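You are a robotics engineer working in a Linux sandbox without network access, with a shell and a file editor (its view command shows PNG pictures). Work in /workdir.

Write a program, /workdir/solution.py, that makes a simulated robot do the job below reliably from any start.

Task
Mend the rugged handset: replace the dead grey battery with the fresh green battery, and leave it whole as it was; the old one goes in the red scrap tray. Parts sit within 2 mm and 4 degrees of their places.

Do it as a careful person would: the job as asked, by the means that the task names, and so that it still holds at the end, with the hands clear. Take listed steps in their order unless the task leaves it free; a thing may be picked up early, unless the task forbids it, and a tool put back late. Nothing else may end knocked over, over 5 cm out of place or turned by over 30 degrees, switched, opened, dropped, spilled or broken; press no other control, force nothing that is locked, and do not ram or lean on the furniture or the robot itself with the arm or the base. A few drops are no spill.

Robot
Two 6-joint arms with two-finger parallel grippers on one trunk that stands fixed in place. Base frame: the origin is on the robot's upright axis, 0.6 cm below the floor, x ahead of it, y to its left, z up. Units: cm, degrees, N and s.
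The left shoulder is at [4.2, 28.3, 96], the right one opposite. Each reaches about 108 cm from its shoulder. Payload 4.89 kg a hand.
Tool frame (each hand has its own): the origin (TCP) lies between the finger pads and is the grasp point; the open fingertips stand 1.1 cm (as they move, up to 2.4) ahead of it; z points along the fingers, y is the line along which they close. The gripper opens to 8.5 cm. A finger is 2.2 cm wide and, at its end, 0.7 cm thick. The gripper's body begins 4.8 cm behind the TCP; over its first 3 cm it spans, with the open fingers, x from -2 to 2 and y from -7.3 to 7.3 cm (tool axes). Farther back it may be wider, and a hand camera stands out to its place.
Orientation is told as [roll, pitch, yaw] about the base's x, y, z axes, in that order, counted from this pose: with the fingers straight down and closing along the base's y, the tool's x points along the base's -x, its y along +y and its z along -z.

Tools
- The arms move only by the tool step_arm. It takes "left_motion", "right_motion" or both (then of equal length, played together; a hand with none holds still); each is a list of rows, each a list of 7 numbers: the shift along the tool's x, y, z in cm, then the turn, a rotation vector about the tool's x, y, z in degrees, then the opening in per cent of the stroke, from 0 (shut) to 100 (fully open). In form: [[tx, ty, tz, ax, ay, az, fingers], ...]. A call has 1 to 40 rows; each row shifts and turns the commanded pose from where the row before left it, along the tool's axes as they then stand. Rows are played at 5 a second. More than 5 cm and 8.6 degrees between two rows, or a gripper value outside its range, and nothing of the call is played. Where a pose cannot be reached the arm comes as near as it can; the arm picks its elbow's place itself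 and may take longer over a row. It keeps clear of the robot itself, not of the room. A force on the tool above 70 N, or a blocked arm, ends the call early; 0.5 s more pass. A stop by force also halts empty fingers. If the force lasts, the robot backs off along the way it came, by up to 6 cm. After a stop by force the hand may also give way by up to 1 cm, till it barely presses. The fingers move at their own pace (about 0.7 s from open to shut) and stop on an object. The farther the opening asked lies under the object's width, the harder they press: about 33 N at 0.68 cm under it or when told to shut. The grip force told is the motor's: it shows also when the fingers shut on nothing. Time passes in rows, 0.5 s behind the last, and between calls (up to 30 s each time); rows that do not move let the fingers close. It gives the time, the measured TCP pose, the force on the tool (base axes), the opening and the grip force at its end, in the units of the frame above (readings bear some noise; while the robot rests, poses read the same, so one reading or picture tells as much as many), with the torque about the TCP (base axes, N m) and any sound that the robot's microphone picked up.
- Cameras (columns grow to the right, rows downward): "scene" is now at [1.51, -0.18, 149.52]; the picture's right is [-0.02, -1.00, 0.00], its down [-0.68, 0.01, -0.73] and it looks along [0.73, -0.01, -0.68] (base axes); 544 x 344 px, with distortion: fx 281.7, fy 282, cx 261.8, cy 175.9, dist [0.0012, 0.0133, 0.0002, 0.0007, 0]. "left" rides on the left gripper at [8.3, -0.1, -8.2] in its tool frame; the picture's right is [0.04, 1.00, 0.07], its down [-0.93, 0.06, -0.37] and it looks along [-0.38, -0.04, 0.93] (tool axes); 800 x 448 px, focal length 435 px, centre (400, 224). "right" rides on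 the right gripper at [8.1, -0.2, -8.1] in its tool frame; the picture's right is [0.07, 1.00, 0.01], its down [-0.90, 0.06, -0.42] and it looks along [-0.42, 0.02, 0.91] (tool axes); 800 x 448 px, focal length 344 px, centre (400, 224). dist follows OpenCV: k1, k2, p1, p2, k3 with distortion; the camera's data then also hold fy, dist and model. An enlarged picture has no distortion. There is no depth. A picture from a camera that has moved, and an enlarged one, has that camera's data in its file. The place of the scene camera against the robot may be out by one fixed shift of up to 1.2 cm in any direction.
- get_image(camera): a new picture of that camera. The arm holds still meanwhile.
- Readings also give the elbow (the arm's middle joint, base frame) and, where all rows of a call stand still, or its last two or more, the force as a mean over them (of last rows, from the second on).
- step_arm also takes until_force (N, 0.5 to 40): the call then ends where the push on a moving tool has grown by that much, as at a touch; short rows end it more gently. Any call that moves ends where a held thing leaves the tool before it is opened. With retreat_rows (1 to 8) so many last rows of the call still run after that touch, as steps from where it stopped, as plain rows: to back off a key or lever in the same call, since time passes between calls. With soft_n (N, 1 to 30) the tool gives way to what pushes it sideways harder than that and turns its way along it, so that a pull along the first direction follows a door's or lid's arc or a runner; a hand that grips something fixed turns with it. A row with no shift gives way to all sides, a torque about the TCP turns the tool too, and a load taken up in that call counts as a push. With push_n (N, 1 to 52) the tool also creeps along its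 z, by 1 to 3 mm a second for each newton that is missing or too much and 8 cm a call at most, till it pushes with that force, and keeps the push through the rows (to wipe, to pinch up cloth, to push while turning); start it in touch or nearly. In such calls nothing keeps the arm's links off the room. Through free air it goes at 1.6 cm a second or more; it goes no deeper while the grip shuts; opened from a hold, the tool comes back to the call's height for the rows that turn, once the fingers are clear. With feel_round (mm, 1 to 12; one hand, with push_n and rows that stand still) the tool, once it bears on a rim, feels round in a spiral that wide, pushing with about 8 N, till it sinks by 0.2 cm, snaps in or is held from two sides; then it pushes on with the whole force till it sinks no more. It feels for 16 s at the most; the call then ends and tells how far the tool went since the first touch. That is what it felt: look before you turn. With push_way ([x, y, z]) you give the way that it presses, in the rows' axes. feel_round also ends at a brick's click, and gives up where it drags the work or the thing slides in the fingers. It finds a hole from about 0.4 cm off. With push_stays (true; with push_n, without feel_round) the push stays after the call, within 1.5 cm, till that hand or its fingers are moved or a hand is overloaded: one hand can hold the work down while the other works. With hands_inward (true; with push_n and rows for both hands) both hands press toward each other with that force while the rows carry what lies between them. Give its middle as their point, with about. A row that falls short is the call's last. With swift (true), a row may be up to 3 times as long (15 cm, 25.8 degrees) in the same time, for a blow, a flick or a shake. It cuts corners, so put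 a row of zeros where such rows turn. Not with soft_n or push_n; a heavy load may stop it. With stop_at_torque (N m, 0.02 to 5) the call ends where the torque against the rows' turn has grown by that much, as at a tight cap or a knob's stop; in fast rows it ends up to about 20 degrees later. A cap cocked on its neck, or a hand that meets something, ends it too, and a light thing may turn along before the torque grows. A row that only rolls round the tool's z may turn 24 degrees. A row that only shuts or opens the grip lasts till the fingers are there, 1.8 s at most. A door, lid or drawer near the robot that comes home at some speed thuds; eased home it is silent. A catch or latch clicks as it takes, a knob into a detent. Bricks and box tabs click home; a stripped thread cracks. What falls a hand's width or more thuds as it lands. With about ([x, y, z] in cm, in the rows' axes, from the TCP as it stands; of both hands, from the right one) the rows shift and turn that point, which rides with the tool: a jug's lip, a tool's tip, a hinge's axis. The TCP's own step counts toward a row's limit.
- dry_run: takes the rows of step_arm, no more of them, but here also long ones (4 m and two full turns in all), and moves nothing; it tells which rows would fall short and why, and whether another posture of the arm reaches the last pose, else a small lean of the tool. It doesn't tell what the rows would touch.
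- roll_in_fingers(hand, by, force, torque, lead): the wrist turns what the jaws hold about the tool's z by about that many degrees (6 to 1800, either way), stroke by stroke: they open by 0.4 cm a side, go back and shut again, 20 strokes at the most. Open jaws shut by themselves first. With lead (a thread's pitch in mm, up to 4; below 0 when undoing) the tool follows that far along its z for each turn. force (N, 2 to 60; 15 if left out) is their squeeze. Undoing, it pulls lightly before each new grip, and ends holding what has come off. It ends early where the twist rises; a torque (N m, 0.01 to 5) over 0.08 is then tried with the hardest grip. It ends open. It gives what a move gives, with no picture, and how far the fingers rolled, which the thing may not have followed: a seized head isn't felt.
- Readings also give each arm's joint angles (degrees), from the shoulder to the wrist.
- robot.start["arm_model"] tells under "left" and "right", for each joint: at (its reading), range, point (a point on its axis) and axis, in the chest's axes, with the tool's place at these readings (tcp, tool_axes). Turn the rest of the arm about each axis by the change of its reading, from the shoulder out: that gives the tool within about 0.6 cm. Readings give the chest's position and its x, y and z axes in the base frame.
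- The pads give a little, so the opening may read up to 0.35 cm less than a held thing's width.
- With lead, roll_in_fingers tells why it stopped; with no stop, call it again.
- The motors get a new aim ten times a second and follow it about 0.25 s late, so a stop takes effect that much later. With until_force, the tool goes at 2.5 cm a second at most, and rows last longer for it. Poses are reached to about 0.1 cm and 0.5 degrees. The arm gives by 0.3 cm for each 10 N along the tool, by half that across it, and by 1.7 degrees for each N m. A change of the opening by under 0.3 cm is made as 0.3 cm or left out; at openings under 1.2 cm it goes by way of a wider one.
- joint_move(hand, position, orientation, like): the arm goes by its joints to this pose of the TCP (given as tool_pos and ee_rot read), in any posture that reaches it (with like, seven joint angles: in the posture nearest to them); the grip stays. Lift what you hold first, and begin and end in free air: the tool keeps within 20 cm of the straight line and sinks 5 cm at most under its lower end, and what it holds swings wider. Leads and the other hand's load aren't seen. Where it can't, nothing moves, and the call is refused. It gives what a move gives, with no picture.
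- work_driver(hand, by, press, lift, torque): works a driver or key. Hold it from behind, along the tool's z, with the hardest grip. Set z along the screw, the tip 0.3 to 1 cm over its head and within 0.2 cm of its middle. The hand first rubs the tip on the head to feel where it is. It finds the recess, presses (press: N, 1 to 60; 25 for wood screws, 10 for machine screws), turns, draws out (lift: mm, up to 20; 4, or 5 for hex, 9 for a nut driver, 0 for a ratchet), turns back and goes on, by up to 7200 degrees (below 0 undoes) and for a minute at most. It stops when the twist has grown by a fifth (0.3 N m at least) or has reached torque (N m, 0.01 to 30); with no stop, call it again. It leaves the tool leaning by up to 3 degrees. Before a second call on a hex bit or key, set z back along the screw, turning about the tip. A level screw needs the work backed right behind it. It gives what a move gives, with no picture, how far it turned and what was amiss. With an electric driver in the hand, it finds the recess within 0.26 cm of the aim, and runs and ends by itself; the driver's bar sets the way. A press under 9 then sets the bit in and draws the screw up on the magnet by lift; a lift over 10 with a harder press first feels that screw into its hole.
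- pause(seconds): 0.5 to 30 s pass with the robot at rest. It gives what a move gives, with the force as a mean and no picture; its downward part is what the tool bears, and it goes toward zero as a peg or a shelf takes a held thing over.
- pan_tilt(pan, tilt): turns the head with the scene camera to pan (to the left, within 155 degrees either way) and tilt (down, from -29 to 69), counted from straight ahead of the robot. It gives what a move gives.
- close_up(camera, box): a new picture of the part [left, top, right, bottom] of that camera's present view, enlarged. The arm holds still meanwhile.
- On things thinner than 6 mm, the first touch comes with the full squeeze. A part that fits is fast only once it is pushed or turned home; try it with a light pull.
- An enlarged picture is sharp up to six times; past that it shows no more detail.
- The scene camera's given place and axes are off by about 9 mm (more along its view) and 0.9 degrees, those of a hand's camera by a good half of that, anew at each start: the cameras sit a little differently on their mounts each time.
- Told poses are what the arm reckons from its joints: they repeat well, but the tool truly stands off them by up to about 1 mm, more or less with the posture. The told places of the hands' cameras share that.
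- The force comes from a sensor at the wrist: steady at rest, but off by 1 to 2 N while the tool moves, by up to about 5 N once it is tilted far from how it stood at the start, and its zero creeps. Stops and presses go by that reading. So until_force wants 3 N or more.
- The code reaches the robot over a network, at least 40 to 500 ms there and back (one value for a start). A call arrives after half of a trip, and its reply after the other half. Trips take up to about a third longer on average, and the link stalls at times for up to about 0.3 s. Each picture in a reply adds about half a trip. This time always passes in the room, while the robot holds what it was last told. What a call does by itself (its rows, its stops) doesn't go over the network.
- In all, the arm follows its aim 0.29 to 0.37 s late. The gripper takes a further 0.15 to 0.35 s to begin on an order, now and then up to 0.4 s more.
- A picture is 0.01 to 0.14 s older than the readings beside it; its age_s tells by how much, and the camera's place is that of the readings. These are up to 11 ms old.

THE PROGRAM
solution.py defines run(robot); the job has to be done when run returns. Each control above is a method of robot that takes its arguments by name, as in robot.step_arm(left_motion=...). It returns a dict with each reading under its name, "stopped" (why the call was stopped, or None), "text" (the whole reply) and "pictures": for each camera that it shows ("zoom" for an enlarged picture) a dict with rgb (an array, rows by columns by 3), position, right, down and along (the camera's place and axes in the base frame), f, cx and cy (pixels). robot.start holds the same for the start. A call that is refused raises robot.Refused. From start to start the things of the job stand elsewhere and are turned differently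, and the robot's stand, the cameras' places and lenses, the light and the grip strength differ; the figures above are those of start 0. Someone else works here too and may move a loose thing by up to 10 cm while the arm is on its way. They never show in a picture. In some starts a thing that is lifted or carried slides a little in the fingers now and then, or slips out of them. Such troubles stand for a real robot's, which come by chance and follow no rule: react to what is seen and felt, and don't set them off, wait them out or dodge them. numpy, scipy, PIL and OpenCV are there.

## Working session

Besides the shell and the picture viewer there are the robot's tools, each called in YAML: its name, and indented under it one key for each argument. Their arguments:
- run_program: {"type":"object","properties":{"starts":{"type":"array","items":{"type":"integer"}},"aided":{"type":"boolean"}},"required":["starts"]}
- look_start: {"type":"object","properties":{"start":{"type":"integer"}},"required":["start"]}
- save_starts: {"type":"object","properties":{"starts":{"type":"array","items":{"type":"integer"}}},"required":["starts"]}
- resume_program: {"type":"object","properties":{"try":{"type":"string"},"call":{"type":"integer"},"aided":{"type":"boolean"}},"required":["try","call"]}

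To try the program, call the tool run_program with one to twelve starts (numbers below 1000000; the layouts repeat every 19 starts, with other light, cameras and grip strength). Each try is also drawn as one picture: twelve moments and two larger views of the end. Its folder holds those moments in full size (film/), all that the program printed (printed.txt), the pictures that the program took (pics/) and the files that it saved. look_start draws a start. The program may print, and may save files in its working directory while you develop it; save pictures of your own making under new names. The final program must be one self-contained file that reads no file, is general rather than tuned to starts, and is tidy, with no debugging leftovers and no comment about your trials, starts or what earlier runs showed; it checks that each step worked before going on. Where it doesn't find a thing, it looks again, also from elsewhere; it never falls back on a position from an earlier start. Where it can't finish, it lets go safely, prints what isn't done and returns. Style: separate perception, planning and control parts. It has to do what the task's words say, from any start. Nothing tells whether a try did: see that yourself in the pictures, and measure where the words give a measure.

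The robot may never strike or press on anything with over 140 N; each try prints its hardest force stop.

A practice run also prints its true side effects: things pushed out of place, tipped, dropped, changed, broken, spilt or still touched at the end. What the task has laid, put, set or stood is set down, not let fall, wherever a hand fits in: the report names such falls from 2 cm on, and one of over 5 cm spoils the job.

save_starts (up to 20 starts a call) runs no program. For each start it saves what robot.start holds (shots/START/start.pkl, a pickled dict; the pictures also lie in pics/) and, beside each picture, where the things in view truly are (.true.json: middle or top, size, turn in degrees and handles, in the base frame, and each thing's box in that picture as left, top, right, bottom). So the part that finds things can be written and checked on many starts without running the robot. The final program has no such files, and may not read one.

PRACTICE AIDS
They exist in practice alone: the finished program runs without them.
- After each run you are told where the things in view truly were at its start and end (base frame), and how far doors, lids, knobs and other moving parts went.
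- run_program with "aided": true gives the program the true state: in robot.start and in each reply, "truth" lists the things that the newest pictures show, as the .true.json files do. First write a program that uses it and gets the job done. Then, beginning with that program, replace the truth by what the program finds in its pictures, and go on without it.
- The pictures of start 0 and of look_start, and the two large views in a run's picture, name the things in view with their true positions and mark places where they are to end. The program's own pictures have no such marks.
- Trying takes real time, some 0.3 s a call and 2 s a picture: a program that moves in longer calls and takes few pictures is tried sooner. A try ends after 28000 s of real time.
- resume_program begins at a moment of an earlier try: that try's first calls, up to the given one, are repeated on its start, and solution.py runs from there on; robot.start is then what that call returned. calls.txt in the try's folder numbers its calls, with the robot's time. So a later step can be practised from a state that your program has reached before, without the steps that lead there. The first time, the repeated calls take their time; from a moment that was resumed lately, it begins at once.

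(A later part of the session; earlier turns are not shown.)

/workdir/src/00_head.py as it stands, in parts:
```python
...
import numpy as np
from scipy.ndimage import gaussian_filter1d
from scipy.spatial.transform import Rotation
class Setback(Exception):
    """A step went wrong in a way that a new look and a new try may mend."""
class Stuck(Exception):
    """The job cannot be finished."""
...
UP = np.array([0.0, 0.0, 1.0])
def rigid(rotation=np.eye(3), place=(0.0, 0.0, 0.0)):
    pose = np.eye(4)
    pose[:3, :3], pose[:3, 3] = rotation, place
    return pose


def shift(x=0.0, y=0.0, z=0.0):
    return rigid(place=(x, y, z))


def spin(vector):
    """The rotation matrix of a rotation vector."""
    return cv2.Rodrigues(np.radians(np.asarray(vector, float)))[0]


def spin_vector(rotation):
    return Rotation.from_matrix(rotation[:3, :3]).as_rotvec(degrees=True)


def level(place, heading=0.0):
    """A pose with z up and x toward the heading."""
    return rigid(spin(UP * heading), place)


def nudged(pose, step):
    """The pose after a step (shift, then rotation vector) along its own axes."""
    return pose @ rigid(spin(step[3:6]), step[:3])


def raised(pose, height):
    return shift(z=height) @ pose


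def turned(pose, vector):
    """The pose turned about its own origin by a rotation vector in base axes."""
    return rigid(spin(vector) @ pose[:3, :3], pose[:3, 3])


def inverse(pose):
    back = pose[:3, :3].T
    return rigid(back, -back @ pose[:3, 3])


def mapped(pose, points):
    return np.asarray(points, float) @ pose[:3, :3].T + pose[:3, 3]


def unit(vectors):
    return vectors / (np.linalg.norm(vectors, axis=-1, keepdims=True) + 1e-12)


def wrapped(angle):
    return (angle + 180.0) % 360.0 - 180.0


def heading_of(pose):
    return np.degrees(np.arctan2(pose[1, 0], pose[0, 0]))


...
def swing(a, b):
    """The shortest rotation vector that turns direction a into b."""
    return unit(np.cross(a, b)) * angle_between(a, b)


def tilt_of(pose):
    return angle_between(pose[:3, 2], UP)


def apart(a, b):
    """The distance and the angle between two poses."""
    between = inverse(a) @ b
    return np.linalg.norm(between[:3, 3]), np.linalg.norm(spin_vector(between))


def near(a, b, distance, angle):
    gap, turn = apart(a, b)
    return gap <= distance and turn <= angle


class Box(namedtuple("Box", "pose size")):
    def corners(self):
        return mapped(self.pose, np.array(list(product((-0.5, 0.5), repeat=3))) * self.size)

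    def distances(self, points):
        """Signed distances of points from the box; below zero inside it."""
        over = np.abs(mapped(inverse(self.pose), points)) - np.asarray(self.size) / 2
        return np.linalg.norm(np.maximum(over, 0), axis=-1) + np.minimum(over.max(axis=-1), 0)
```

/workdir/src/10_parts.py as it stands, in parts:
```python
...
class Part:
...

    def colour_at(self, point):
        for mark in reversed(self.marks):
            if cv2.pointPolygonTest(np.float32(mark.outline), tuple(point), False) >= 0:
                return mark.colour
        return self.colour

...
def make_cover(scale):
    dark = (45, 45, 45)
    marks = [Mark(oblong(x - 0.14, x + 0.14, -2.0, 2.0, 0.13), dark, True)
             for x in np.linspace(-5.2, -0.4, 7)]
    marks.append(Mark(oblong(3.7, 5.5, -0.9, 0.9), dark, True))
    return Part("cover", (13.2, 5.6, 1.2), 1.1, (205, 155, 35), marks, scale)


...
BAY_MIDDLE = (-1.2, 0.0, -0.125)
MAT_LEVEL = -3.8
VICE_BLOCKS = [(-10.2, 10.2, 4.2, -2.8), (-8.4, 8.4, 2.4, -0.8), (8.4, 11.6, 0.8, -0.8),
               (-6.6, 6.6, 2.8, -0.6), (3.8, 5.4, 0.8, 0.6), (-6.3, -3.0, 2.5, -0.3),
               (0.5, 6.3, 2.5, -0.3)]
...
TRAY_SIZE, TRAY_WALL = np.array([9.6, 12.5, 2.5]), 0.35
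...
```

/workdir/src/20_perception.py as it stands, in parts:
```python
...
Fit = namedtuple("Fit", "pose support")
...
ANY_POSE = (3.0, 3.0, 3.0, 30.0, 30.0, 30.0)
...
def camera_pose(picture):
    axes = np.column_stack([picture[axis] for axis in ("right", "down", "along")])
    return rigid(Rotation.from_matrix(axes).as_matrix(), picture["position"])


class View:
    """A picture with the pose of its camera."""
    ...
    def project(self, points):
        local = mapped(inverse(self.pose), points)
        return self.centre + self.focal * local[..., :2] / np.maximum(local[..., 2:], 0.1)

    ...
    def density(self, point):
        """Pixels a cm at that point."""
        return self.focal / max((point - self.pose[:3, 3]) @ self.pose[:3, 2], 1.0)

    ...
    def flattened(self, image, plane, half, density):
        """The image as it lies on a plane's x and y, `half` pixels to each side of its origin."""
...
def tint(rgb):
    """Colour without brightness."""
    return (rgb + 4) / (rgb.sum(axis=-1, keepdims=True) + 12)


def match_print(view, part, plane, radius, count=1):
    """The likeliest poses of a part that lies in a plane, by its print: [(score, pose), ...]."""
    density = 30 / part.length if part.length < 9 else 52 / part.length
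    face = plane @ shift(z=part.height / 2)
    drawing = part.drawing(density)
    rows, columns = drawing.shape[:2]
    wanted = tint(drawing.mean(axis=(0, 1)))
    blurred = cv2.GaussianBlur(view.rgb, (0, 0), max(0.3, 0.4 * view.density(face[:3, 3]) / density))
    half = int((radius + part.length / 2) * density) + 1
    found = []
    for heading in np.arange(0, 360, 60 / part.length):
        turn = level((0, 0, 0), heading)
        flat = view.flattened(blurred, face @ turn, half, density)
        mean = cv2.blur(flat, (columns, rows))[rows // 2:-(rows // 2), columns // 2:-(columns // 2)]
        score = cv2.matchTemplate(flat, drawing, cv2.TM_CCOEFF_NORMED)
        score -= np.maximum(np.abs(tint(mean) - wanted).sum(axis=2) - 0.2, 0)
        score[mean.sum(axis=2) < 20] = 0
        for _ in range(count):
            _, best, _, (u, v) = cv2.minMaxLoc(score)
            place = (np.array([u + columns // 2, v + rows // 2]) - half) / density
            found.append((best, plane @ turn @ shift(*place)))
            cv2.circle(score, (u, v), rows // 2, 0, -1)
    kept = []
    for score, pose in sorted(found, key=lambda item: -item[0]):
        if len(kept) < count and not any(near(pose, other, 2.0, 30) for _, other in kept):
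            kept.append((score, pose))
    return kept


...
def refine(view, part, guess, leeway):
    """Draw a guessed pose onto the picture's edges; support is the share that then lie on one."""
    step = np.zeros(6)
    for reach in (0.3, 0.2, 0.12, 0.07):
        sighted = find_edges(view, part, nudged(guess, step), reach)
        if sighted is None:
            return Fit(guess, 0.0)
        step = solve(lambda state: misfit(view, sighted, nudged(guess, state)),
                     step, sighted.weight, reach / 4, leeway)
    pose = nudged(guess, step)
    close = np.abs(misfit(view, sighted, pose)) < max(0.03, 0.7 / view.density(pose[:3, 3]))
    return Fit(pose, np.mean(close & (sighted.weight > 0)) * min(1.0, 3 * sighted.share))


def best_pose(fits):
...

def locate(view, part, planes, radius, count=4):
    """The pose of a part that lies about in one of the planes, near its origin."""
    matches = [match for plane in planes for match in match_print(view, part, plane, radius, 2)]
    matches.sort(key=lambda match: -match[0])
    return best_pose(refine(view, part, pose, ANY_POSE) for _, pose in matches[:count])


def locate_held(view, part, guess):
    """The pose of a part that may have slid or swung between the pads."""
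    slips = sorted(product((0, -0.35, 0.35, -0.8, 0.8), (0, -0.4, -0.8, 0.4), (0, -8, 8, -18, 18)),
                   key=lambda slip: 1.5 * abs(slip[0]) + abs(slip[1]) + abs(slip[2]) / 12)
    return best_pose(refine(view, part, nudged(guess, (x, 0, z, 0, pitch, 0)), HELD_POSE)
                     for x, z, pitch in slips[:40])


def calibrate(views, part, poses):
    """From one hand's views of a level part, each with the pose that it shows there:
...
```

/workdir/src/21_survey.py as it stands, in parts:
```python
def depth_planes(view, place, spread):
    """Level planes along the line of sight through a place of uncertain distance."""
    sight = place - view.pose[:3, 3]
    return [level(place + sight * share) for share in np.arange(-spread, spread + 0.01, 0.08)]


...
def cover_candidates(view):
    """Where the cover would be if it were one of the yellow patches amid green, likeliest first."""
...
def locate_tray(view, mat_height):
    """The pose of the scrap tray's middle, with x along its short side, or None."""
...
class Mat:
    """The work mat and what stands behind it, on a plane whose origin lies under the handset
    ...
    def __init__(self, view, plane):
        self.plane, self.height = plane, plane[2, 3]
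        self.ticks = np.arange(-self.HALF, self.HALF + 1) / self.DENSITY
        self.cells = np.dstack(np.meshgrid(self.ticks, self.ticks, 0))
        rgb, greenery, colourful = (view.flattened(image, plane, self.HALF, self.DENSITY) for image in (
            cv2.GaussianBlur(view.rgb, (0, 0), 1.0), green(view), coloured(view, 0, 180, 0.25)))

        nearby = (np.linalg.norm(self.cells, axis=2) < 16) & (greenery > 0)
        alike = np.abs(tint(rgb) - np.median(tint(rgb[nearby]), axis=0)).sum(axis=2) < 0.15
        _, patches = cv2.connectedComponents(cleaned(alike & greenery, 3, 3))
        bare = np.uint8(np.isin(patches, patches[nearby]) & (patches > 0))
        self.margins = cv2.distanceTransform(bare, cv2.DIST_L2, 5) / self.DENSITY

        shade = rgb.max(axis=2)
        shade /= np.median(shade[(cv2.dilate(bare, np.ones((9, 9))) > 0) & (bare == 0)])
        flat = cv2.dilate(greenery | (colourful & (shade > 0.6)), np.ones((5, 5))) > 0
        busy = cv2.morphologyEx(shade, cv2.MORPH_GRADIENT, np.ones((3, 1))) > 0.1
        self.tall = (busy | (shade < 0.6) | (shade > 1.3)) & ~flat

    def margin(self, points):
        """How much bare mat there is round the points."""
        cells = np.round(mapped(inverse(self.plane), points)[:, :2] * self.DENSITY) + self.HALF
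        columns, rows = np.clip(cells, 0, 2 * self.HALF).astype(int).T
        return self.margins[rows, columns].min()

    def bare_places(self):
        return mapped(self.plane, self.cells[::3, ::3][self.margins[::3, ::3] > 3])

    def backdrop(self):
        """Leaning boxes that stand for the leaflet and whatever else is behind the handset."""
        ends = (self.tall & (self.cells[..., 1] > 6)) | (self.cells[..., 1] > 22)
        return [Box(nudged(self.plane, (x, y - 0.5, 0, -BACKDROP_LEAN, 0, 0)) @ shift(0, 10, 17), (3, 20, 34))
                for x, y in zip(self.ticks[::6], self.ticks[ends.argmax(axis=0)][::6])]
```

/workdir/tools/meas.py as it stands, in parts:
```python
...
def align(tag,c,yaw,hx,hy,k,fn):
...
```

View /workdir/tmp/a.png

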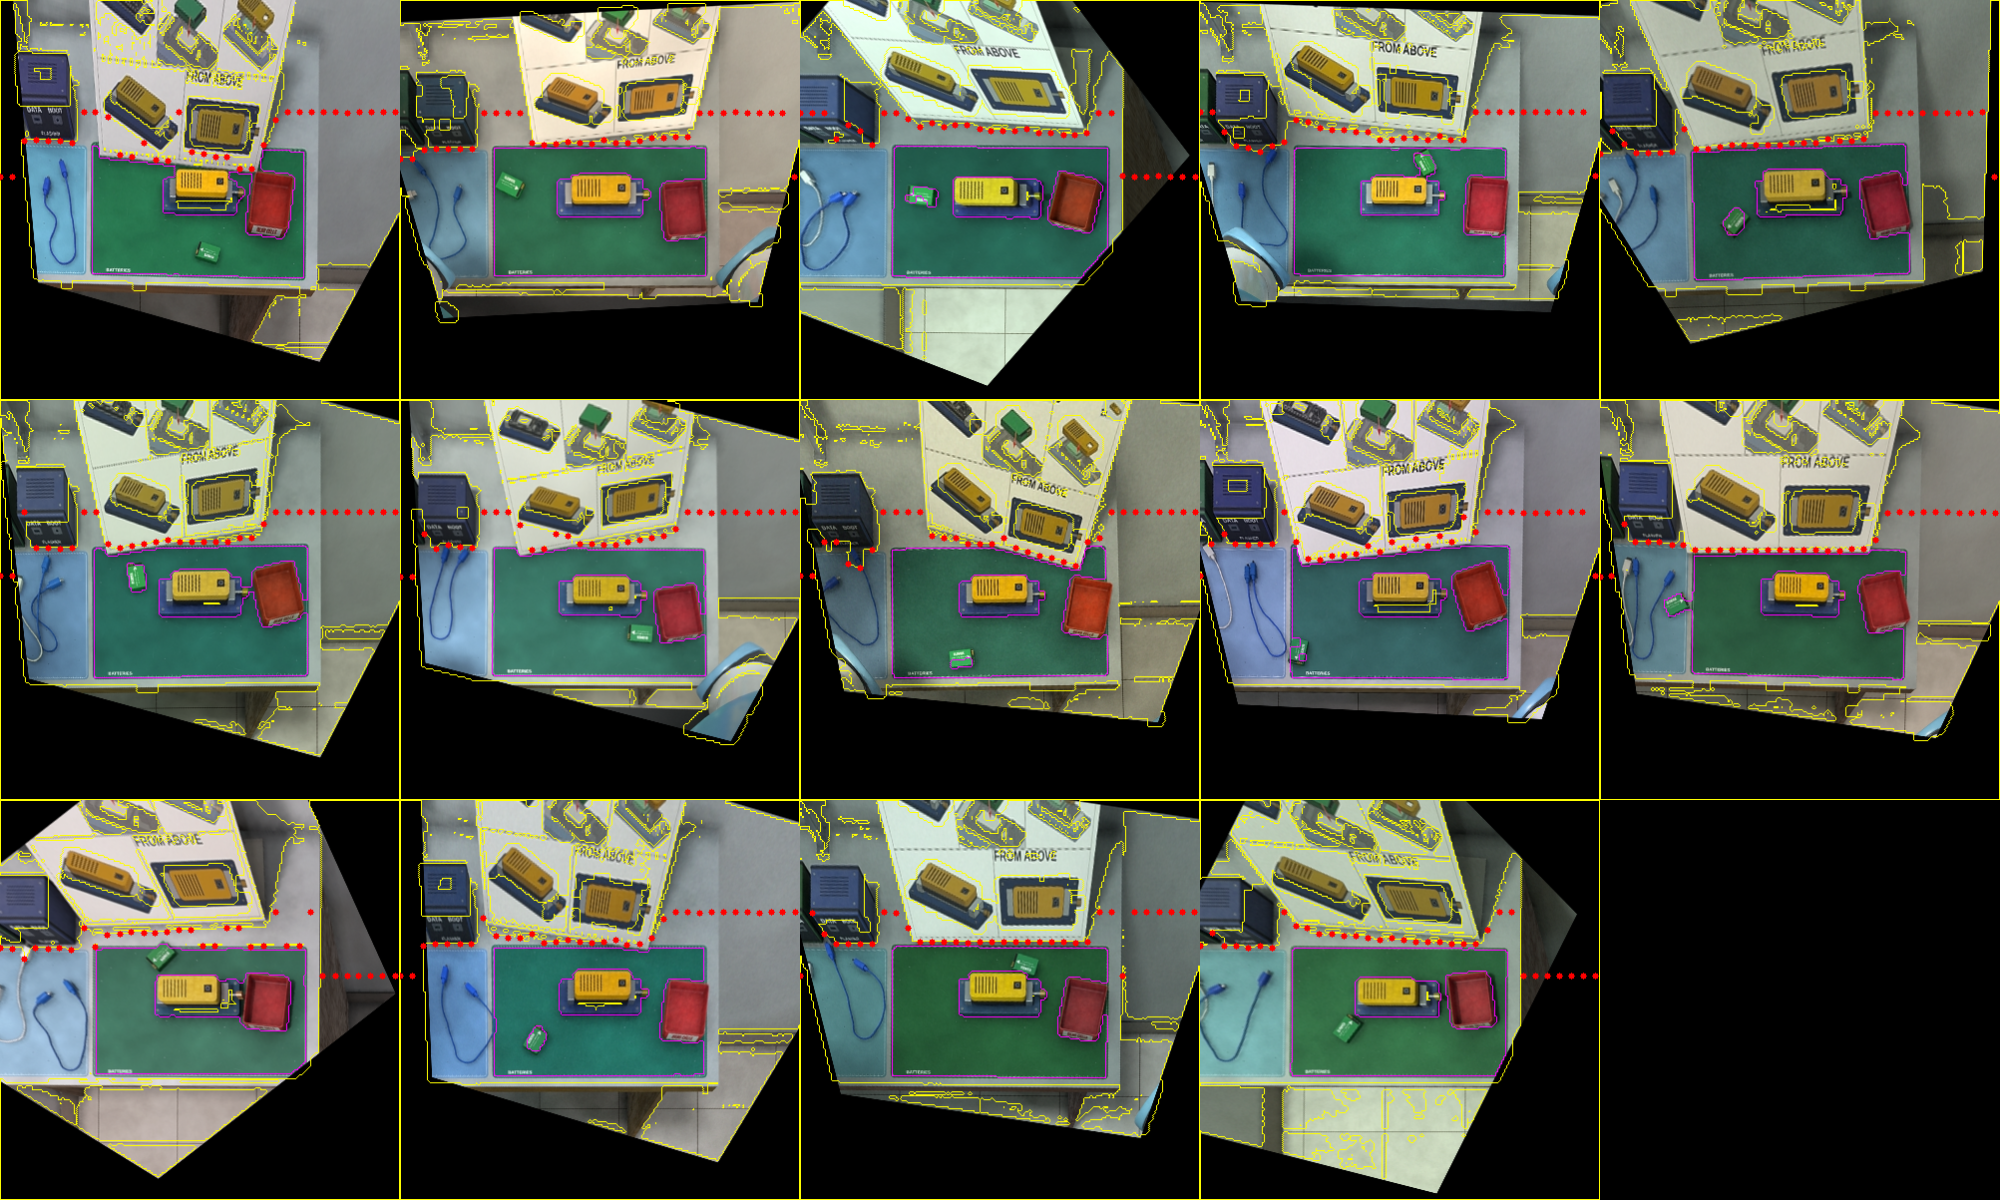

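```bash
cd /workdir && python3 - <<'E'
p='src/21_survey.py'; s=open(p).read()
s=s.replace("np.ones((3, 1))) > 0.1\n        self.tall = (busy | (shade < 0.6) | (shade > 1.3)) & ~flat","np.ones((3, 1))) > 0.09\n        tall = (busy | (shade < 0.6) | (shade > 1.3)) & ~flat\n        self.tall = cv2.dilate(np.uint8(tall), np.ones((1, 9))) > 0")
s=s.replace("(colourful & (shade > 0.6)), np.ones((5, 5)))","(colourful & (shade > 0.6)), np.ones((6, 5)))")
open(p,'w').write(s)
p='src/20_perception.py'; s=open(p).read()
s=s.replace('''    pose = nudged(guess, step)
    close = np.abs''','''    pose = nudged(guess, step)
    face = view.flattened(view.rgb, pose, 6, 4).reshape(-1, 3)
    if is_green(face.mean(axis=0)) != is_green(part.colour):
        return Fit(pose, 0.0)
    close = np.abs''')
s=s.replace('''def match_print(''','''def is_green(colour):
    return tint(colour) @ (-1, 1, 0) > 0.04


def match_print(''')
a=s.index('def locate(');b=s.index('def locate_held')
s=s[:a]+'''def locate(view, part, planes, radius):
    """The pose of a part that lies about in one of the planes, near its origin, or None."""
    def guesses():
        yield from planes
        matches = [match for plane in planes for match in match_print(view, part, plane, radius, 2)]
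        yield from (pose for _, pose in sorted(matches, key=lambda match: -match[0])[:5])

    return best_pose(refine(view, part, guess, ANY_POSE) for guess in guesses())


'''+s[b:]
open(p,'w').write(s)
p='src/00_head.py'; s=open(p).read()
s=s.replace('''def apart(a, b):
    """The distance and the angle between two poses."""
    between = inverse(a) @ b
    return np.linalg.norm(between[:3, 3]), np.linalg.norm(spin_vector(between))


def near(a, b, distance, angle):
    gap, turn = apart(a, b)
    return gap <= distance and turn <= angle


class Box(namedtuple("Box", "pose size")):
    def corners(self):
        return mapped(self.pose, np.array(list(product((-0.5, 0.5), repeat=3))) * self.size)
''','''def upper_face(pose):
    """The index and the upward direction of the pose's most upright axis."""
    axis = np.abs(pose[2, :3]).argmax()
    return axis, pose[:3, axis] * np.sign(pose[2, axis])


def laid_flat(pose):
    return turned(pose, swing(upper_face(pose)[1], UP))


def distance(a, b):
    return np.linalg.norm(a[:3, 3] - b[:3, 3])


def near(a, b, length, angle):
    return distance(a, b) <= length and np.linalg.norm(spin_vector(inverse(a) @ b)) <= angle


class Box(namedtuple("Box", "pose size")):
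    def points(self):
        """A lattice that fills the box, corners included."""
        ticks = [np.linspace(-side / 2, side / 2, int(side / 1.5) + 2) for side in self.size]
        return mapped(self.pose, list(product(*ticks)))
''')
s=s.replace("from scipy.ndimage import gaussian_filter1d","from scipy.ndimage import gaussian_filter1d, maximum_filter1d")
open(p,'w').write(s)
E
cat > src/30_planning.py <<'E'
# ======================================================================================
# Planning
# ======================================================================================

# From a part's frame to that of a tool above it, with the camera over the part's +x end.
FLIP = rigid(np.diag([1.0, -1.0, -1.0]))
STROKE = 8.5
FINGER_PLAY = 1.0     # how much wider than a part the fingers open
TIP_GAP = 0.1         # how far above a part's foot the gripping fingertips end
HEADROOM = 1.2        # kept between all that moves and all that it passes

# `hold` is the part's pose in the tool's frame. Only a square grasp suits the handset.
Grasp = namedtuple("Grasp", "hold width square")
Posture = namedtuple("Posture", "stretch roll")


def tip_reach(opening):
    """How far the fingertips stand ahead of the TCP."""
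    return np.interp(opening, (0.0, 2.0, 3.5, 4.5, 5.5, 6.5, 7.5, 8.5),
                     (2.40, 2.43, 2.31, 2.18, 2.00, 1.77, 1.48, 1.10))


def hand_points(opening):
    """Points on the fingers, the gripper's body and the camera, in the tool's frame."""
    profile = [(0, 0), (0.8, 0), (0.8, 0.9), (0.9, 1.8), (1.6, 2.6), (2.5, 4.0), (3.1, 5.5), (3.1, 7.0)]
    fingers = [(x, side * (opening / 2 + out), tip_reach(opening) - back)
               for x, side, (out, back) in product((-1.2, 0, 1.2), (-1, 1), profile)]
    return np.array([*fingers, *product((-2, 2), (-7.3, 7.3), (-5.5, -9)),
                     *product((-4.5, 4.5), (-4.5, 0, 4.5), (-8, -16)),
                     *product((6, 10.5), (-2.3, 0, 2.3), (-7, -11))])


def backed_off(tool, length):
    """The tool drawn back so that its camera still looks at what was between the fingers."""
    return tool @ shift(-min(0.2 * length, 1.5), 0, -length)


def viewpoint(place, heading, height):
    """The pose of a tool, `height` over a place, whose camera looks at it."""
    return level(place, heading) @ shift(0.42 * height - 4.8, 0, height) @ FLIP


class Reach:
    """What one arm can do with its elbow up."""

    WRIST_TO_TCP, WRIST_LINK, SIDESTEP = 24.2, 10.0, 13.4
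    MAX_STRETCH, MAX_ROLL = 80.5, 168.0

    def __init__(self, start, side):
        self.shoulder = np.add(start["chest position"], start["arm_model"][side]["point"][0])
        self.sidestep = self.SIDESTEP * np.sign(self.shoulder[1])

    def posture(self, tool):
        """The span of upper arm and forearm, and the angle of the last joint."""
        wrist = mapped(tool, (0, 0, -self.WRIST_TO_TCP)) - self.shoulder
        bearing = np.arctan2(wrist[1], wrist[0]) + np.arcsin(self.sidestep / max(np.hypot(*wrist[:2]), 14))
        sideways = np.array([-np.sin(bearing), np.cos(bearing), 0])
        link = unit(np.cross(tool[:3, 2], sideways))
        return Posture(np.linalg.norm(wrist + self.sidestep * sideways - self.WRIST_LINK * link),
                       np.degrees(np.arctan2(-link @ tool[:3, 1], -link @ tool[:3, 0])))

    def covers(self, tool):
        """Whether the arm can work at that pose, and look at it from farther back."""
        postures = self.posture(tool), self.posture(backed_off(tool, 8))
        return all(p.stretch < self.MAX_STRETCH and abs(p.roll) < self.MAX_ROLL for p in postures)

    def outward(self, pose):
        return unit((pose[:3, 3] - self.shoulder) * (1, 1, 0))

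    def drawn_in(self, tool):
        """The pose moved toward the shoulder until the arm is long enough for it."""
        for _ in range(60):
            if self.posture(tool).stretch < self.MAX_STRETCH:
                break
            tool = shift(*-self.outward(tool)) @ tool
        return tool

    def blend(self, start, goal):
        """Poses along a straight way that turn in the direction that the wrist allows."""
        roll = UP * (self.posture(start).roll - self.posture(goal).roll)
        rest = spin_vector(start[:3, :3].T @ goal[:3, :3] @ spin(-roll))
        count = int(max(distance(start, goal) / 3, np.linalg.norm(roll + rest) / 8)) + 2
        return [rigid(start[:3, :3] @ spin(rest * t) @ spin(roll * t), (start + (goal - start) * t)[:3, 3])
                for t in np.linspace(0, 1, count)]

    def strain(self, bench):
        """How ill the arm suits the work on this bench."""
        tools = [raised(pose, 2) @ FLIP for pose in bench.places.values()]
        misses = 100 * (not self.covers(tools[0])) + 20 * sum(not self.covers(tool) for tool in tools)
        if bench.tray is not None:
            tools.append(bench.tray @ FLIP)
        return misses + max(abs(self.posture(tool).stretch - 50) for tool in tools)


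class Bench:
    """What is known of the things on the bench, and the ways and places that are free."""

    def __init__(self, overview, home, scale):
        self.home = home
        self.cover, self.dead, self.fresh = (
            make(scale) for make in (make_cover, make_dead_battery, make_fresh_battery))
        self.vice = [Box(home @ shift(scale * (x0 + x1) / 2, 0, scale * (top + MAT_LEVEL) / 2),
                         scale * np.array([x1 - x0, 2 * half, top - MAT_LEVEL]))
                     for x0, x1, half, top in VICE_BLOCKS]
        facing_robot = home[:2, 1] @ home[:2, 3] < 0
        self.mat = Mat(overview, home @ level((0, 0, MAT_LEVEL * scale), 180 * facing_robot))
        self.backdrop = self.mat.backdrop()
        self.front = heading_of(self.mat.plane) - 90
        self.tray = locate_tray(overview, self.mat.height)
        self.places = {self.cover: home, self.dead: home @ shift(*np.multiply(BAY_MIDDLE, scale))}
        (score, pose), = match_print(overview, self.fresh, raised(self.mat.plane, self.fresh.height / 2), 42)
        if score > 0.7:
            self.places[self.fresh] = pose
        self.shunned = []

    def tray_boxes(self):
        """The tray's floor and its four walls."""
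        if self.tray is None:
            return []
        faces = np.array([(0, 0, -1), (1, 0, 0), (-1, 0, 0), (0, 1, 0), (0, -1, 0)])
        return [Box(self.tray @ shift(*face * (TRAY_SIZE - TRAY_WALL) / 2),
                    np.where(face, TRAY_WALL, TRAY_SIZE)) for face in faces]

    def in_tray(self, part):
        return Box(self.tray, TRAY_SIZE + (0, 0, 0.4)).distances(part.box(self.places[part]).points()).max() < 0

    def obstacles(self, but=None):
        parts = [part.box(pose) for part, pose in self.places.items() if part is not but]
        return self.vice + self.backdrop + self.tray_boxes() + parts

    def clearance(self, points, but=None):
        """The least distance of each set of points from the things that stand on the bench."""
        return np.min([box.distances(points).min(axis=-1) for box in self.obstacles(but)], axis=0)

    def route(self, poses, body, load=None):
        """The poses raised just enough for the body's points to pass over everything."""
        lifts = np.arange(0, 10, 0.25)
        heights = []
        for pose in poses:
            points = mapped(pose, body) + lifts[:, None, None] * UP
            free = self.clearance(points, load) > HEADROOM
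            free &= points[..., 2].min(axis=1) > self.mat.height + HEADROOM + 0.5
            heights.append(pose[2, 3] + lifts[free].min(initial=lifts[-1]))
        return [raised(pose, height - pose[2, 3]) for pose, height in zip(poses, maximum_filter1d(heights, 3))]


def grasp_options(part, pose):
    """Ways to take a part from above: [(cost, grasp), ...]."""
    upright, normal = upper_face(pose)
    options = []
    for along, way, lean, offset, depth in product(
            {0, 1, 2} - {upright}, (1, -1), (0, 15, -15, 28, -28, 40, -40), (0, 0.25, -0.25), (1, 0.65)):
        width = part.size[3 - upright - along]
        if width + FINGER_PLAY > STROKE:
            continue
        x = way * pose[:3, along]
        drop = min(part.size[upright], 2.0) * depth - TIP_GAP - 1.1 * abs(np.sin(np.radians(lean)))
        tips = nudged(rigid(np.column_stack([x, np.cross(normal, x), normal]), pose[:3, 3]),
                      (offset * part.size[along], 0, part.size[upright] / 2 - drop, 0, lean, 0))
        cost = 3 * along + (way < 0) + abs(lean) / 6 + 8 * abs(offset) + 15 * (1 - depth)
        square = cost == 0 and tilt_of(pose) < 45
        options.append((cost, Grasp(inverse(tips @ FLIP @ shift(z=-tip_reach(width))) @ pose, width, square)))
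    return sorted(options, key=lambda option: option[0])


def plan_grasp(bench, reach, part):
    """The plainest grasp that the arm reaches and that leaves room for the hand."""
    pose = bench.places[part]
    best, least = None, np.inf
    for cost, grasp in grasp_options(part, pose):
        tool = pose @ inverse(grasp.hold)
        if cost < least and reach.covers(tool):
            points = np.concatenate([mapped(tool @ shift(z=-back), hand_points(grasp.width + FINGER_PLAY))
                                     for back in (0.1, 1.3, 2.5)])
            room = min(bench.clearance(points, part), points[:, 2].min() - bench.mat.height)
            cost += 60 * max(-room, 0) + 10 * (room < 0)
            if cost < least:
                best, least = grasp, cost
    if best is None:
        raise Stuck(f"the {part.name} is out of reach")
    return best


def plan_spot(bench, reach, part, grasp, now):
    """A pose on the bare mat for a held part, from which it can be taken with a square grasp."""
    flat = laid_flat(now)
    aligned = turned(flat, UP * (heading_of(bench.home) - heading_of(flat)))
    rest = UP * part.size[upper_face(flat)[0]] / 2
    lane = np.linspace(bench.places[bench.fresh][:3, 3], bench.home[:3, 3], 12)

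    def cost(option):
        place, turn = option
        in_lane = part is not bench.fresh and np.linalg.norm(lane - place, axis=1).min() < 10
        return (np.linalg.norm(place - now[:3, 3]) + 0.3 * np.linalg.norm(place - bench.home[:3, 3])
                + abs(turn) / 5 + 8 * in_lane + 2 * max(32 - place[0], 0))

    options = sorted(product(bench.mat.bare_places(), (0, 40, -40, 90, -90, 140, -140)), key=cost)
    body = np.concatenate([part.box(grasp.hold).points(), hand_points(grasp.width + FINGER_PLAY)])
    for room, (place, turn) in product((2.5, 0.8), options):
        spot = turned(rigid(aligned[:3, :3], place + rest), UP * turn)
        tool = spot @ inverse(grasp.hold)
        if (bench.mat.margin(part.box(spot).points()) > room
                and all(distance(spot, other) > part.length for other in bench.shunned)
                and reach.covers(tool) and reach.covers(level(place + 3 * UP, heading_of(spot)) @ FLIP)
                and bench.clearance(mapped(tool, body), part) > room):
            return spot
    raise Stuck(f"there is no free place for the {part.name}")


def plan_tray_spot(bench, reach, part, grasp, now):
    """A pose on the tray's floor for a held part; it leans only where the arm is too short."""
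    flat = laid_flat(now)
    turn = wrapped(2 * (heading_of(bench.tray) - heading_of(flat @ inverse(grasp.hold)))) / 2
    for lean, half_turn in product(range(0, 36, 4), (0, 180)):
        spot = turned(rigid(flat[:3, :3], bench.tray[:3, 3]), UP * (turn + half_turn))
        spot = turned(spot, np.cross(reach.outward(spot), UP) * lean)
        spot = raised(spot, bench.mat.height + TRAY_WALL - part.box(spot).points()[:, 2].min())
        if reach.covers(spot @ inverse(grasp.hold)):
            return spot
    raise Stuck("the scrap tray is out of reach")


E
cat > src/40_control.py <<'E'
# ======================================================================================
# Control
# ======================================================================================

FINGERS_DOWN = np.diag([-1.0, 1.0, -1.0])
MAX_ROWS, MAX_ROW_TURN = 40, 8.4
TOUCH_FORCE, MAX_PRESS = 5.0, 52.0


class Head:
    """The scene camera."""

    def __init__(self, robot):
        self.robot = robot

    def views(self):
        """A picture from where the head stands, then pictures with the head turned."""
        for aim in (None, (0, 52), (35, 52), (-35, 52), (0, 35)):
            if aim:
                self.robot.pan_tilt(pan=aim[0], tilt=aim[1])
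            picture = self.robot.get_image(camera="scene")["pictures"]["scene"]
            yield View(picture, camera_pose(picture))

    def close_up(self, view, place, radius):
        half = np.minimum(radius * view.density(place) / view.shape[0], 0.5) * view.shape
        middle = np.clip(view.project(place), half, view.shape - half)
        box = [int(edge) for edge in (*(middle - half), *(middle + half))]
        picture = self.robot.close_up(camera="scene", box=box)["pictures"]["zoom"]
        return View(picture, camera_pose(picture))


class Arm:
    """One arm with its gripper and its camera. Every move starts from the measured pose."""

    def __init__(self, robot, side):
        self.robot, self.side = robot, side
        self.reach = Reach(robot.start, side)
        self.mount = np.eye(4)
        self._read(robot.start)
        self.opening = STROKE

    def _read(self, reply):
        turn = Rotation.from_euler("xyz", reply[f"{self.side}_ee_rot"], degrees=True)
        self.pose = rigid(turn.as_matrix() @ FINGERS_DOWN, reply[f"{self.side}_tool_pos"])
        self.width = reply[f"{self.side}_gripper_width"]
        self.push = reply[f"{self.side}_force"][2]
        self.stopped, self.report = reply["stopped"], reply["text"]

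    def _play(self, steps, **options):
        rows = [[*map(float, step), float(100 * self.opening / STROKE)] for step in steps]
        for first in range(0, len(rows), MAX_ROWS):
            options[f"{self.side}_motion"] = rows[first:first + MAX_ROWS]
            self._read(self.robot.step_arm(**options))
            if self.stopped:
                break

    def _steps(self, waypoints, pace):
        steps = []
        for start, goal in zip([self.pose, *waypoints], waypoints):
            way = inverse(start) @ goal
            turn = spin_vector(way)
            count = int(max(distance(start, goal) / pace, np.linalg.norm(turn) / MAX_ROW_TURN)) + 1
            steps += [np.r_[spin(-turn * k / count) @ way[:3, 3], turn] / count for k in range(count)]
        return steps

    def move(self, *waypoints, pace=4.5):
        self._play([*self._steps(waypoints, pace), np.zeros(6)])
        if self.stopped or not near(self.pose, waypoints[-1], 2.0, 5):
            raise Setback(self.stopped or "the arm fell short of its goal")

    def sweep_to(self, goal):
        """Go straight through free air, as near to the goal as the arm reaches."""
        self.move(*self.reach.blend(self.pose, self.reach.drawn_in(goal))[1:])

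    def feel(self, goal, pace):
        """Move toward the goal; True if a touch ended the move."""
        self._play(self._steps([goal], pace), until_force=TOUCH_FORCE)
        return bool(self.stopped)

    def grip(self, opening):
        if abs(opening - self.opening) > 0.01:
            self.opening = opening
            self._play(np.zeros((2, 6)))

    def park(self):
        """Go up and back, out of the scene camera's sight."""
        place = self.reach.shoulder * (1, 1.1, 1) + (24, 0, 22)
        self.sweep_to(raised(self.pose, place[2] - 2 - self.pose[2, 3]))
        self.sweep_to(rigid(FINGERS_DOWN, place))

    def view(self):
        picture = self.robot.get_image(camera=self.side)["pictures"][self.side]
        return View(picture, camera_pose(picture) @ self.mount)

    def touch_top(self, part, pose, doubt):
        """Touch the middle of a level part with shut fingers; returns the height of its top."""
        contact = raised(pose, part.height / 2 + tip_reach(0)) @ FLIP
        self.grip(0)
        self.move(raised(contact, doubt))
        if not self.feel(raised(contact, -doubt), 0.11):
            raise Setback(f"the {part.name} was not felt where it was seen")
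        return self.pose[2, 3] - tip_reach(0)


class Hand:
    """Finds, takes, carries and sets down parts with one arm, and checks each of these."""

    def __init__(self, arm, bench):
        self.arm, self.bench = arm, bench
        self.load = self.grasp = None

    def travel(self, goal):
        """Go to the goal or, where things are close under it, to a pose above it."""
        body = hand_points(self.arm.width)
        if self.load:
            body = np.concatenate([body, self.load.box(self.grasp.hold).points()])
        way = self.bench.route(self.arm.reach.blend(self.arm.pose, goal), body, self.load)
        self.arm.move(way[0], *way)

    # ---- Finding

    def wide_views(self, last):
        """Pictures from high over a thing's last known pose, then over all of the mat."""
        bench = self.bench
        stations = [(last[:3, 3], turn) for turn in (70, -70)] if last is not None else []
        stations += [(mapped(bench.mat.plane, (x, y, 0)), 0)
                     for x, y in ((0, -10), (20, -10), (15, 6), (-5, 6), (-28, 4), (-28, -10))]
        self.arm.grip(STROKE)
        for place, turn in stations:
            place = np.r_[place[:2], bench.mat.height]
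            self.travel(self.arm.reach.drawn_in(viewpoint(place, bench.front + turn, 20)))
            yield self.arm.view(), place

    def note(self, part, pose):
        """Keep a pose that a picture gave, if the part can lie there."""
        if pose is None or not -0.7 < pose[2, 3] - self.bench.mat.height < 7:
            return False
        flat = laid_flat(pose)
        self.bench.places[part] = flat if near(pose, flat, 1, 3) else pose
        return True

    def search(self, part):
        for view, place in self.wide_views(self.bench.places.get(part)):
            planes = [level(place + UP * height) for height in (0.5, 2.2, 4.0)]
            if self.note(part, locate(view, part, planes, 22)):
                return
        raise Stuck(f"the {part.name} is nowhere to be seen")

    def search_tray(self):
        for view, _ in self.wide_views(self.bench.tray):
            tray = locate_tray(view, self.bench.mat.height)
            if tray is not None:
                self.bench.tray = tray
                return
        raise Stuck("the scrap tray is nowhere to be seen")

    def confirm(self, part):
        """Look at a part that should be in view; True if it lies about where it was expected."""
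        expected = self.bench.places[part]
        if self.note(part, locate(self.arm.view(), part, [expected], 10)):
            return near(self.bench.places[part], expected, 1.5, 8)
        self.search(part)
        return False

    # ---- Taking

    def approach(self, part):
        """Bring the open fingers close over a part, following it if it has been moved."""
        for _ in range(5):
            grasp = plan_grasp(self.bench, self.arm.reach, part)
            self.arm.grip(grasp.width + FINGER_PLAY)
            self.travel(backed_off(self.bench.places[part] @ inverse(grasp.hold), 8))
            if self.confirm(part):
                self.arm.move(self.bench.places[part] @ inverse(grasp.hold) @ shift(z=-2.5), pace=1.5)
                if self.confirm(part):
                    return grasp
        raise Setback(f"the {part.name} is not where it was seen")

    def take(self, part, grasp):
        """Grip the part as deep as may be: feel for what it lies on, and shut just above that."""
        arm = self.arm
        tool = self.bench.places[part] @ inverse(grasp.hold)
        spare = tip_reach(grasp.width) - tip_reach(arm.opening) + TIP_GAP
        if arm.feel(tool @ shift(z=-1.4), 0.4) or arm.feel(tool @ shift(z=spare + 0.4), 0.14):
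            felt = arm.pose @ shift(z=-spare)
            if (inverse(felt) @ tool)[2, 3] > 0.4:
                raise Setback(f"the fingers did not get down beside the {part.name}")
            tool = felt
        arm.move(tool)
        arm.grip(0)
        if abs(arm.width - grasp.width) > 0.3:
            arm.grip(grasp.width + FINGER_PLAY)
            raise Setback(f"the fingers did not close on the {part.name}")
        self.load, self.grasp = part, grasp

    def holding(self):
        return self.load is not None and abs(self.arm.width - self.grasp.width) < 0.45

    def check_load(self):
        """See how the part sits in the fingers; returns its pose."""
        pose = None
        if self.holding():
            pose = locate_held(self.arm.view(), self.load, self.arm.pose @ self.grasp.hold)
        if pose is None:
            raise Setback(f"the {self.load.name} has slipped")
        self.grasp = self.grasp._replace(hold=inverse(self.arm.pose) @ pose)
        return pose

    def pick(self, part):
        self.take(part, self.approach(part))

    def pick_square(self, part):
        """Take a part as the handset needs it, after laying it out afresh if need be."""
        for _ in range(3):
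            self.pick(part)
            if self.grasp.square:
                return
            self.lay_aside()
        raise Setback(f"the {part.name} cannot be taken squarely")

    # ---- Setting down

    def carry(self, spot):
        self.travel(spot @ inverse(self.grasp.hold))

    def lower(self, spot, tolerance):
        """Lower the held part toward a pose until it rests; True if it got that low."""
        for height, pace in ((1.4, 0.5), (0.7, 0.2), (-0.7, 0.1)):
            self.check_load()
            if self.arm.feel(raised(spot, height) @ inverse(self.grasp.hold), pace):
                return self.check_load()[2, 3] - spot[2, 3] < tolerance
        return False

    def let_go(self):
        self.bench.places[self.load] = self.arm.pose @ self.grasp.hold
        self.load = None
        self.arm.grip(self.grasp.width + FINGER_PLAY)
        self.withdraw()

    def withdraw(self):
        self.arm.move(self.arm.pose @ shift(z=-2.5), self.arm.reach.drawn_in(backed_off(self.arm.pose, 8)), pace=2)

    def lay_aside(self):
        """Set the held part down on a free place of the mat."""
        part = self.load
        spot = plan_spot(self.bench, self.arm.reach, part, self.grasp, self.arm.pose @ self.grasp.hold)
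        self.carry(spot)
        if not self.lower(spot, 0.4):
            self.bench.shunned.append(spot)
            raise Setback(f"something lies where the {part.name} was to go")
        self.let_go()
        self.confirm(part)

    def lay_in_tray(self):
        """Set the held part down in the scrap tray, following the tray if it has been moved."""
        bench, part = self.bench, self.load

        def spot():
            return plan_tray_spot(bench, self.arm.reach, part, self.grasp, self.arm.pose @ self.grasp.hold)

        for _ in range(4):
            self.carry(raised(spot(), TRAY_SIZE[2] + 0.7))
            expected, tray = bench.tray, locate_tray(self.arm.view(), bench.mat.height)
            bench.tray = tray
            if tray is None or distance(tray, expected) < 1.0:
                break
        if tray is None or not self.lower(spot(), 0.5):
            bench.tray = None
            raise Setback("the scrap tray is not where it was seen")
        self.let_go()
        bench.places[part] = laid_flat(bench.places[part])
        self.confirm(part)

    def insert(self, seat, tolerance):
        """Lay the held part into its seat on the handset; where it rides up, try close by."""
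        part = self.load
        self.carry(seat)
        for x, y in ((0, 0), (0, 0), (0.12, 0), (-0.12, 0), (0, 0.12), (0, -0.12)):
            if self.lower(seat @ shift(x, y), tolerance):
                self.let_go()
                self.confirm(part)
                return
            self.arm.move(raised(self.arm.pose, 1.6))
        raise Setback(f"the {part.name} did not go into its seat")

    def recover(self):
        """End with an empty hand, clear of the work, and with its last load found."""
        if self.holding():
            self.lay_aside()
            return
        lost, self.load = self.load, None
        if lost:
            self.bench.places[lost] = self.arm.pose @ self.grasp.hold
        self.withdraw()
        if lost:
            self.search(lost)


E
cat > src/50_job.py <<'E'
# ======================================================================================
# The job
# ======================================================================================

class Job:
    """The steps of the repair. Each looks first, so that it may be tried again after a setback."""

    ATTEMPTS = 8

    def __init__(self, robot):
        self.head = Head(robot)
        self.arms = [Arm(robot, side) for side in ("left", "right")]
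        self.setbacks = (Setback, robot.Refused)
        self.bench = self.hand = self.bay = None

    def steps(self):
        return [("find the handset, the fresh battery and the scrap tray", self.survey),
                ("take the cover off", self.remove_cover),
                ("put the dead battery in the scrap tray", self.scrap_dead_battery),
                ("lay the fresh battery in the handset", self.fit_fresh_battery),
                ("put the cover back on", self.refit_cover)]

    def persist(self, step):
        for attempt in range(self.ATTEMPTS):
            try:
                if attempt and self.hand:
                    self.hand.recover()
                return step()
            except self.setbacks as setback:
                print(f"Setback: {setback}")
        raise Stuck("too many setbacks")

    def spot_handset(self):
        """The scene camera's overview of the bench, and the cover's pose if it had nominal size."""
        cover = make_cover(1.0)
        for view in self.head.views():
            for place in cover_candidates(view)[:4]:
                zoom = self.head.close_up(view, place, 16)
                pose = locate(zoom, cover, depth_planes(zoom, place, 0.24), 4)
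                if pose is not None and tilt_of(pose) < 15:
                    return self.head.close_up(view, pose[:3, 3], 50), laid_flat(pose)
        raise Stuck("the handset is nowhere to be seen")

    @staticmethod
    def measure_handset(arm, rough):
        """Calibrate the hand's camera on the fitted cover; returns the cover's pose and scale."""
        cover, pose, own = rough.cover, rough.home, heading_of(rough.home)
        side = np.sign(wrapped(own - rough.front))
        views, poses = [], []
        for heading, height in ((rough.front, 25), (rough.front - 60 * side, 10),
                                (rough.front + 20 * side, 9), (own, 16), (own, 8)):
            arm.sweep_to(viewpoint(pose[:3, 3], heading, height))
            view = arm.view()
            pose = locate(view, cover, [pose, *depth_planes(view, pose[:3, 3], 0.16 if views else 0.32)],
                          4 if views else 10)
            if pose is None:
                raise Setback("the hand's camera did not find the cover")
            views.append(view)
            poses.append(pose)
        correction, home, scale = calibrate(views, cover, poses)
        cover = make_cover(scale)
        rise = arm.touch_top(cover, home, 2.1) - cover.height / 2 - home[2, 3]
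        arm.mount = arm.mount @ inverse(view.pose) @ raised(view.pose, rise) @ correction
        arm.move(raised(arm.pose, 2))
        return raised(home, rise), scale

    def survey(self):
        for arm in self.arms:
            arm.park()
            arm.grip(STROKE)
        overview, spotted = self.spot_handset()
        rough = Bench(overview, spotted, 1.0)
        arm = min(self.arms, key=lambda candidate: candidate.reach.strain(rough))
        home, scale = self.measure_handset(arm, rough)
        overview.align(spotted[:3, 3], home[:3, 3])
        self.bench = Bench(overview, home, scale)
        self.hand = Hand(arm, self.bench)
        if self.bench.fresh not in self.bench.places:
            self.hand.search(self.bench.fresh)
        if self.bench.tray is None:
            self.hand.search_tray()

    def remove_cover(self):
        bench, hand = self.bench, self.hand
        if bench.places[bench.cover][2, 3] < bench.mat.height + bench.cover.height:
            return
        hand.pick(bench.cover)
        hand.pull_loose()
        hand.lay_aside()

    def scrap_dead_battery(self):
        bench, hand = self.bench, self.hand
        if bench.tray is None:
            hand.search_tray()
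        if bench.in_tray(bench.dead):
            return
        grasp = hand.approach(bench.dead)
        if self.bay is None:
            self.bay = laid_flat(bench.places[bench.dead])
        hand.take(bench.dead, grasp)
        hand.lay_in_tray()
        if not bench.in_tray(bench.dead):
            raise Setback("the dead battery does not lie in the scrap tray")

    def fit_fresh_battery(self):
        bench, hand = self.bench, self.hand
        hand.pick_square(bench.fresh)
        hand.insert(self.bay, 0.15)
        if not near(bench.places[bench.fresh], self.bay, 0.25, 2.5):
            raise Setback("the fresh battery does not lie flat in its bay")

    def refit_cover(self):
        bench, hand = self.bench, self.hand
        hand.pick_square(bench.cover)
        hand.insert(bench.home, 0.28)
        hand.press_home(bench.cover, bench.home)
        if not near(bench.places[bench.cover], bench.home, 0.2, 2.5):
            raise Setback("the cover does not sit as it did")

    def leave(self):
        """Set down what is still held, and lift the hand clear of the bench."""
        hand = self.hand
        try:
            if hand and hand.holding():
                hand.arm.feel(raised(hand.arm.pose, -15), 0.3)
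                hand.let_go()
            for arm in [hand.arm] if hand else self.arms:
                arm.park()
        except self.setbacks as setback:
            print(f"The hand did not get all the way back: {setback}")


def run(robot):
    job = Job(robot)
    remaining = job.steps()
    try:
        while remaining:
            job.persist(remaining[0][1])
            remaining.pop(0)
        print("Done: the handset is whole with the fresh battery, and the dead one is in the tray.")
    except Stuck as reason:
        print(f"Stopped: {reason}. Not done: {'; '.join(name for name, _ in remaining)}.")
    job.leave()
E
python3 - <<'E'
p='src/40_control.py'; s=open(p).read()
s=s.replace('''    # ---- Setting down
''','''    def pull_loose(self):
        """Draw the gripped part straight up, out of its catches."""
        arm, start = self.arm, self.arm.pose
        arm.move(raised(start, 1.7), pace=0.2)
        if distance(arm.pose, start) < 1.0:
            name = self.load.name
            self.let_go()
            raise Setback(f"the {name} did not come loose")

    # ---- Setting down
''')
s=s.replace('''    def recover(self):''','''    def press_home(self, part, seat):
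        """Press on a part, a little harder each time, until it is heard to snap in."""
        arm = self.arm
        arm.touch_top(part, seat, 0.8)
        for _ in range(14):
            if "snap" in arm.report or arm.push > MAX_PRESS:
                break
            arm.move(raised(arm.pose, -0.2))
        snapped = "snap" in arm.report
        arm.move(raised(arm.pose, 2.5))
        if not snapped and arm.touch_top(part, seat, 0.8) > seat[2, 3] + part.height / 2 + 0.08:
            raise Setback(f"the {part.name} did not snap in")
        self.withdraw()
        arm.grip(STROKE)
        self.confirm(part)

    def recover(self):''')
open(p,'w').write(s)
p='src/10_parts.py'; s=open(p).read()
s=s.replace('''    def colour_at(self, point):''','''    def box(self, pose):
        return Box(pose, self.size)

    def colour_at(self, point):''')
open(p,'w').write(s)
E
cat > dev/trace.py <<'E'


# ---- development wrapper
import builtins, time, traceback, pickle
np.set_printoptions(precision=2, suppress=True, linewidth=200)
_LOG = open('debug.txt', 'w')
def dbg(*a): builtins.print(*a, file=_LOG, flush=True)
def print(*a): builtins.print(*a); dbg('PRINT', *a)
def _fmt(x):
    if isinstance(x, np.ndarray) and x.shape == (4, 4): return '<%s h%.1f t%.1f>' % (x[:3, 3], heading_of(x), tilt_of(x))
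    if isinstance(x, Part): return x.name
    if isinstance(x, Grasp): return 'Grasp(%s w%.2f %s)' % (_fmt(x.hold), x.width, x.square)
    if isinstance(x, (float, np.floating)): return '%.3f' % x
    if isinstance(x, tuple): return '(' + ', '.join(map(_fmt, x)) + ')'
    if isinstance(x, (int, bool, str, np.bool_)) or x is None: return str(x)
    return '.'
def _wrap(owner, name, before=True):
    f = getattr(owner, name) if owner else globals()[name]
    def g(*a, **k):
        if before: dbg('>', name, *[s for s in map(_fmt, a) if s != '.'])
        t = time.process_time(); r = f(*a, **k)
        if r is not None or not before: dbg('  <', name, _fmt(r), 'cpu %.1f' % (time.process_time() - t))
        return r
    if owner: setattr(owner, name, g)
    else: globals()[name] = g
for _n in 'search search_tray confirm approach take pull_loose lower let_go lay_aside lay_in_tray insert press_home recover turn_over'.split():
    if hasattr(Hand, _n): _wrap(Hand, _n)
for _n in 'survey remove_cover scrap_dead_battery fit_fresh_battery refit_cover leave'.split(): _wrap(Job, _n)
_wrap(Arm, 'touch_top'); _wrap(Reach, 'strain', False)
for _n in 'locate_tray plan_grasp plan_spot plan_tray_spot calibrate'.split(): _wrap(None, _n, False)
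_best = best_pose
def best_pose(fits):
    seen = []
    def it():
        for f in fits: seen.append(f.support); yield f
    r = _best(it()); dbg('  fit', _fmt(r), 'support %.2f of %d' % (max(seen, default=0), len(seen))); return r
class _Robot:
    hook = None
    def __init__(s, r): s.r = r; s.start = r.start; s.Refused = r.Refused; s.n = 0; s.known = {}; s.time = 0
    def __getattr__(s, name):
        def call(**k):
            r = getattr(s.r, name)(**k); s.n += 1
            if name == 'step_arm':
                h = 'left' if 'left_motion' in k else 'right'; s.time = r['time']
                extra = [x[:110] for x in r['text'].split('\n') if not x.startswith(('time', 'left_', 'right_', 'chest', 'head', 'left joints', 'right joints'))]
                dbg('   #%d %.1f' % (s.n, r['time']), h[0], len(k[h + '_motion']), 'feel' if 'until_force' in k else '', r[h + '_tool_pos'], r[h + '_ee_rot'], 'F', r[h + '_force'], 'w', r[h + '_gripper_width'], 'j7', r[h + '_joint angles'][6], *extra)
            else: dbg('   #%d' % s.n, name, k.get('camera', k))
            for t in r.get('truth') or []:
                if 'batter' in t['name'] or 'scrap' in t['name']:
                    v = (t['centre'], t['yaw'], t['tilt'])
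                    if s.known.get(t['name']) != v: s.known[t['name']] = v; dbg('          TRUE', t['name'], *v)
            return r
        return call
_view = Arm.view
_VIEWS = {}
def _v(self):
    v = _view(self); _VIEWS[self.robot.n] = (v.pose, self.pose, v.focal); return v
Arm.view = _v
_run = run
def run(robot):
    r = _Robot(robot)
    try: _run(r)
    except Exception: print(traceback.format_exc())
    pickle.dump(_VIEWS, open('views.pkl', 'wb'))
    print('calls', r.n, 'time', r.time)
E
cat > tools/build.sh <<'E'
#!/bin/bash
# usage: build.sh [extra dev files]
cd /workdir; cat src/*.py "$@" > solution.py; python3 -c "import ast;ast.parse(open('solution.py').read())"; wc -l solution.py
E
chmod +x tools/build.sh; tools/build.sh dev/trace.py; python3 -m pyflakes solution.py 2>&1 | head
```

```text
1347 solution.py
python3.13: No module named pyflakes
```

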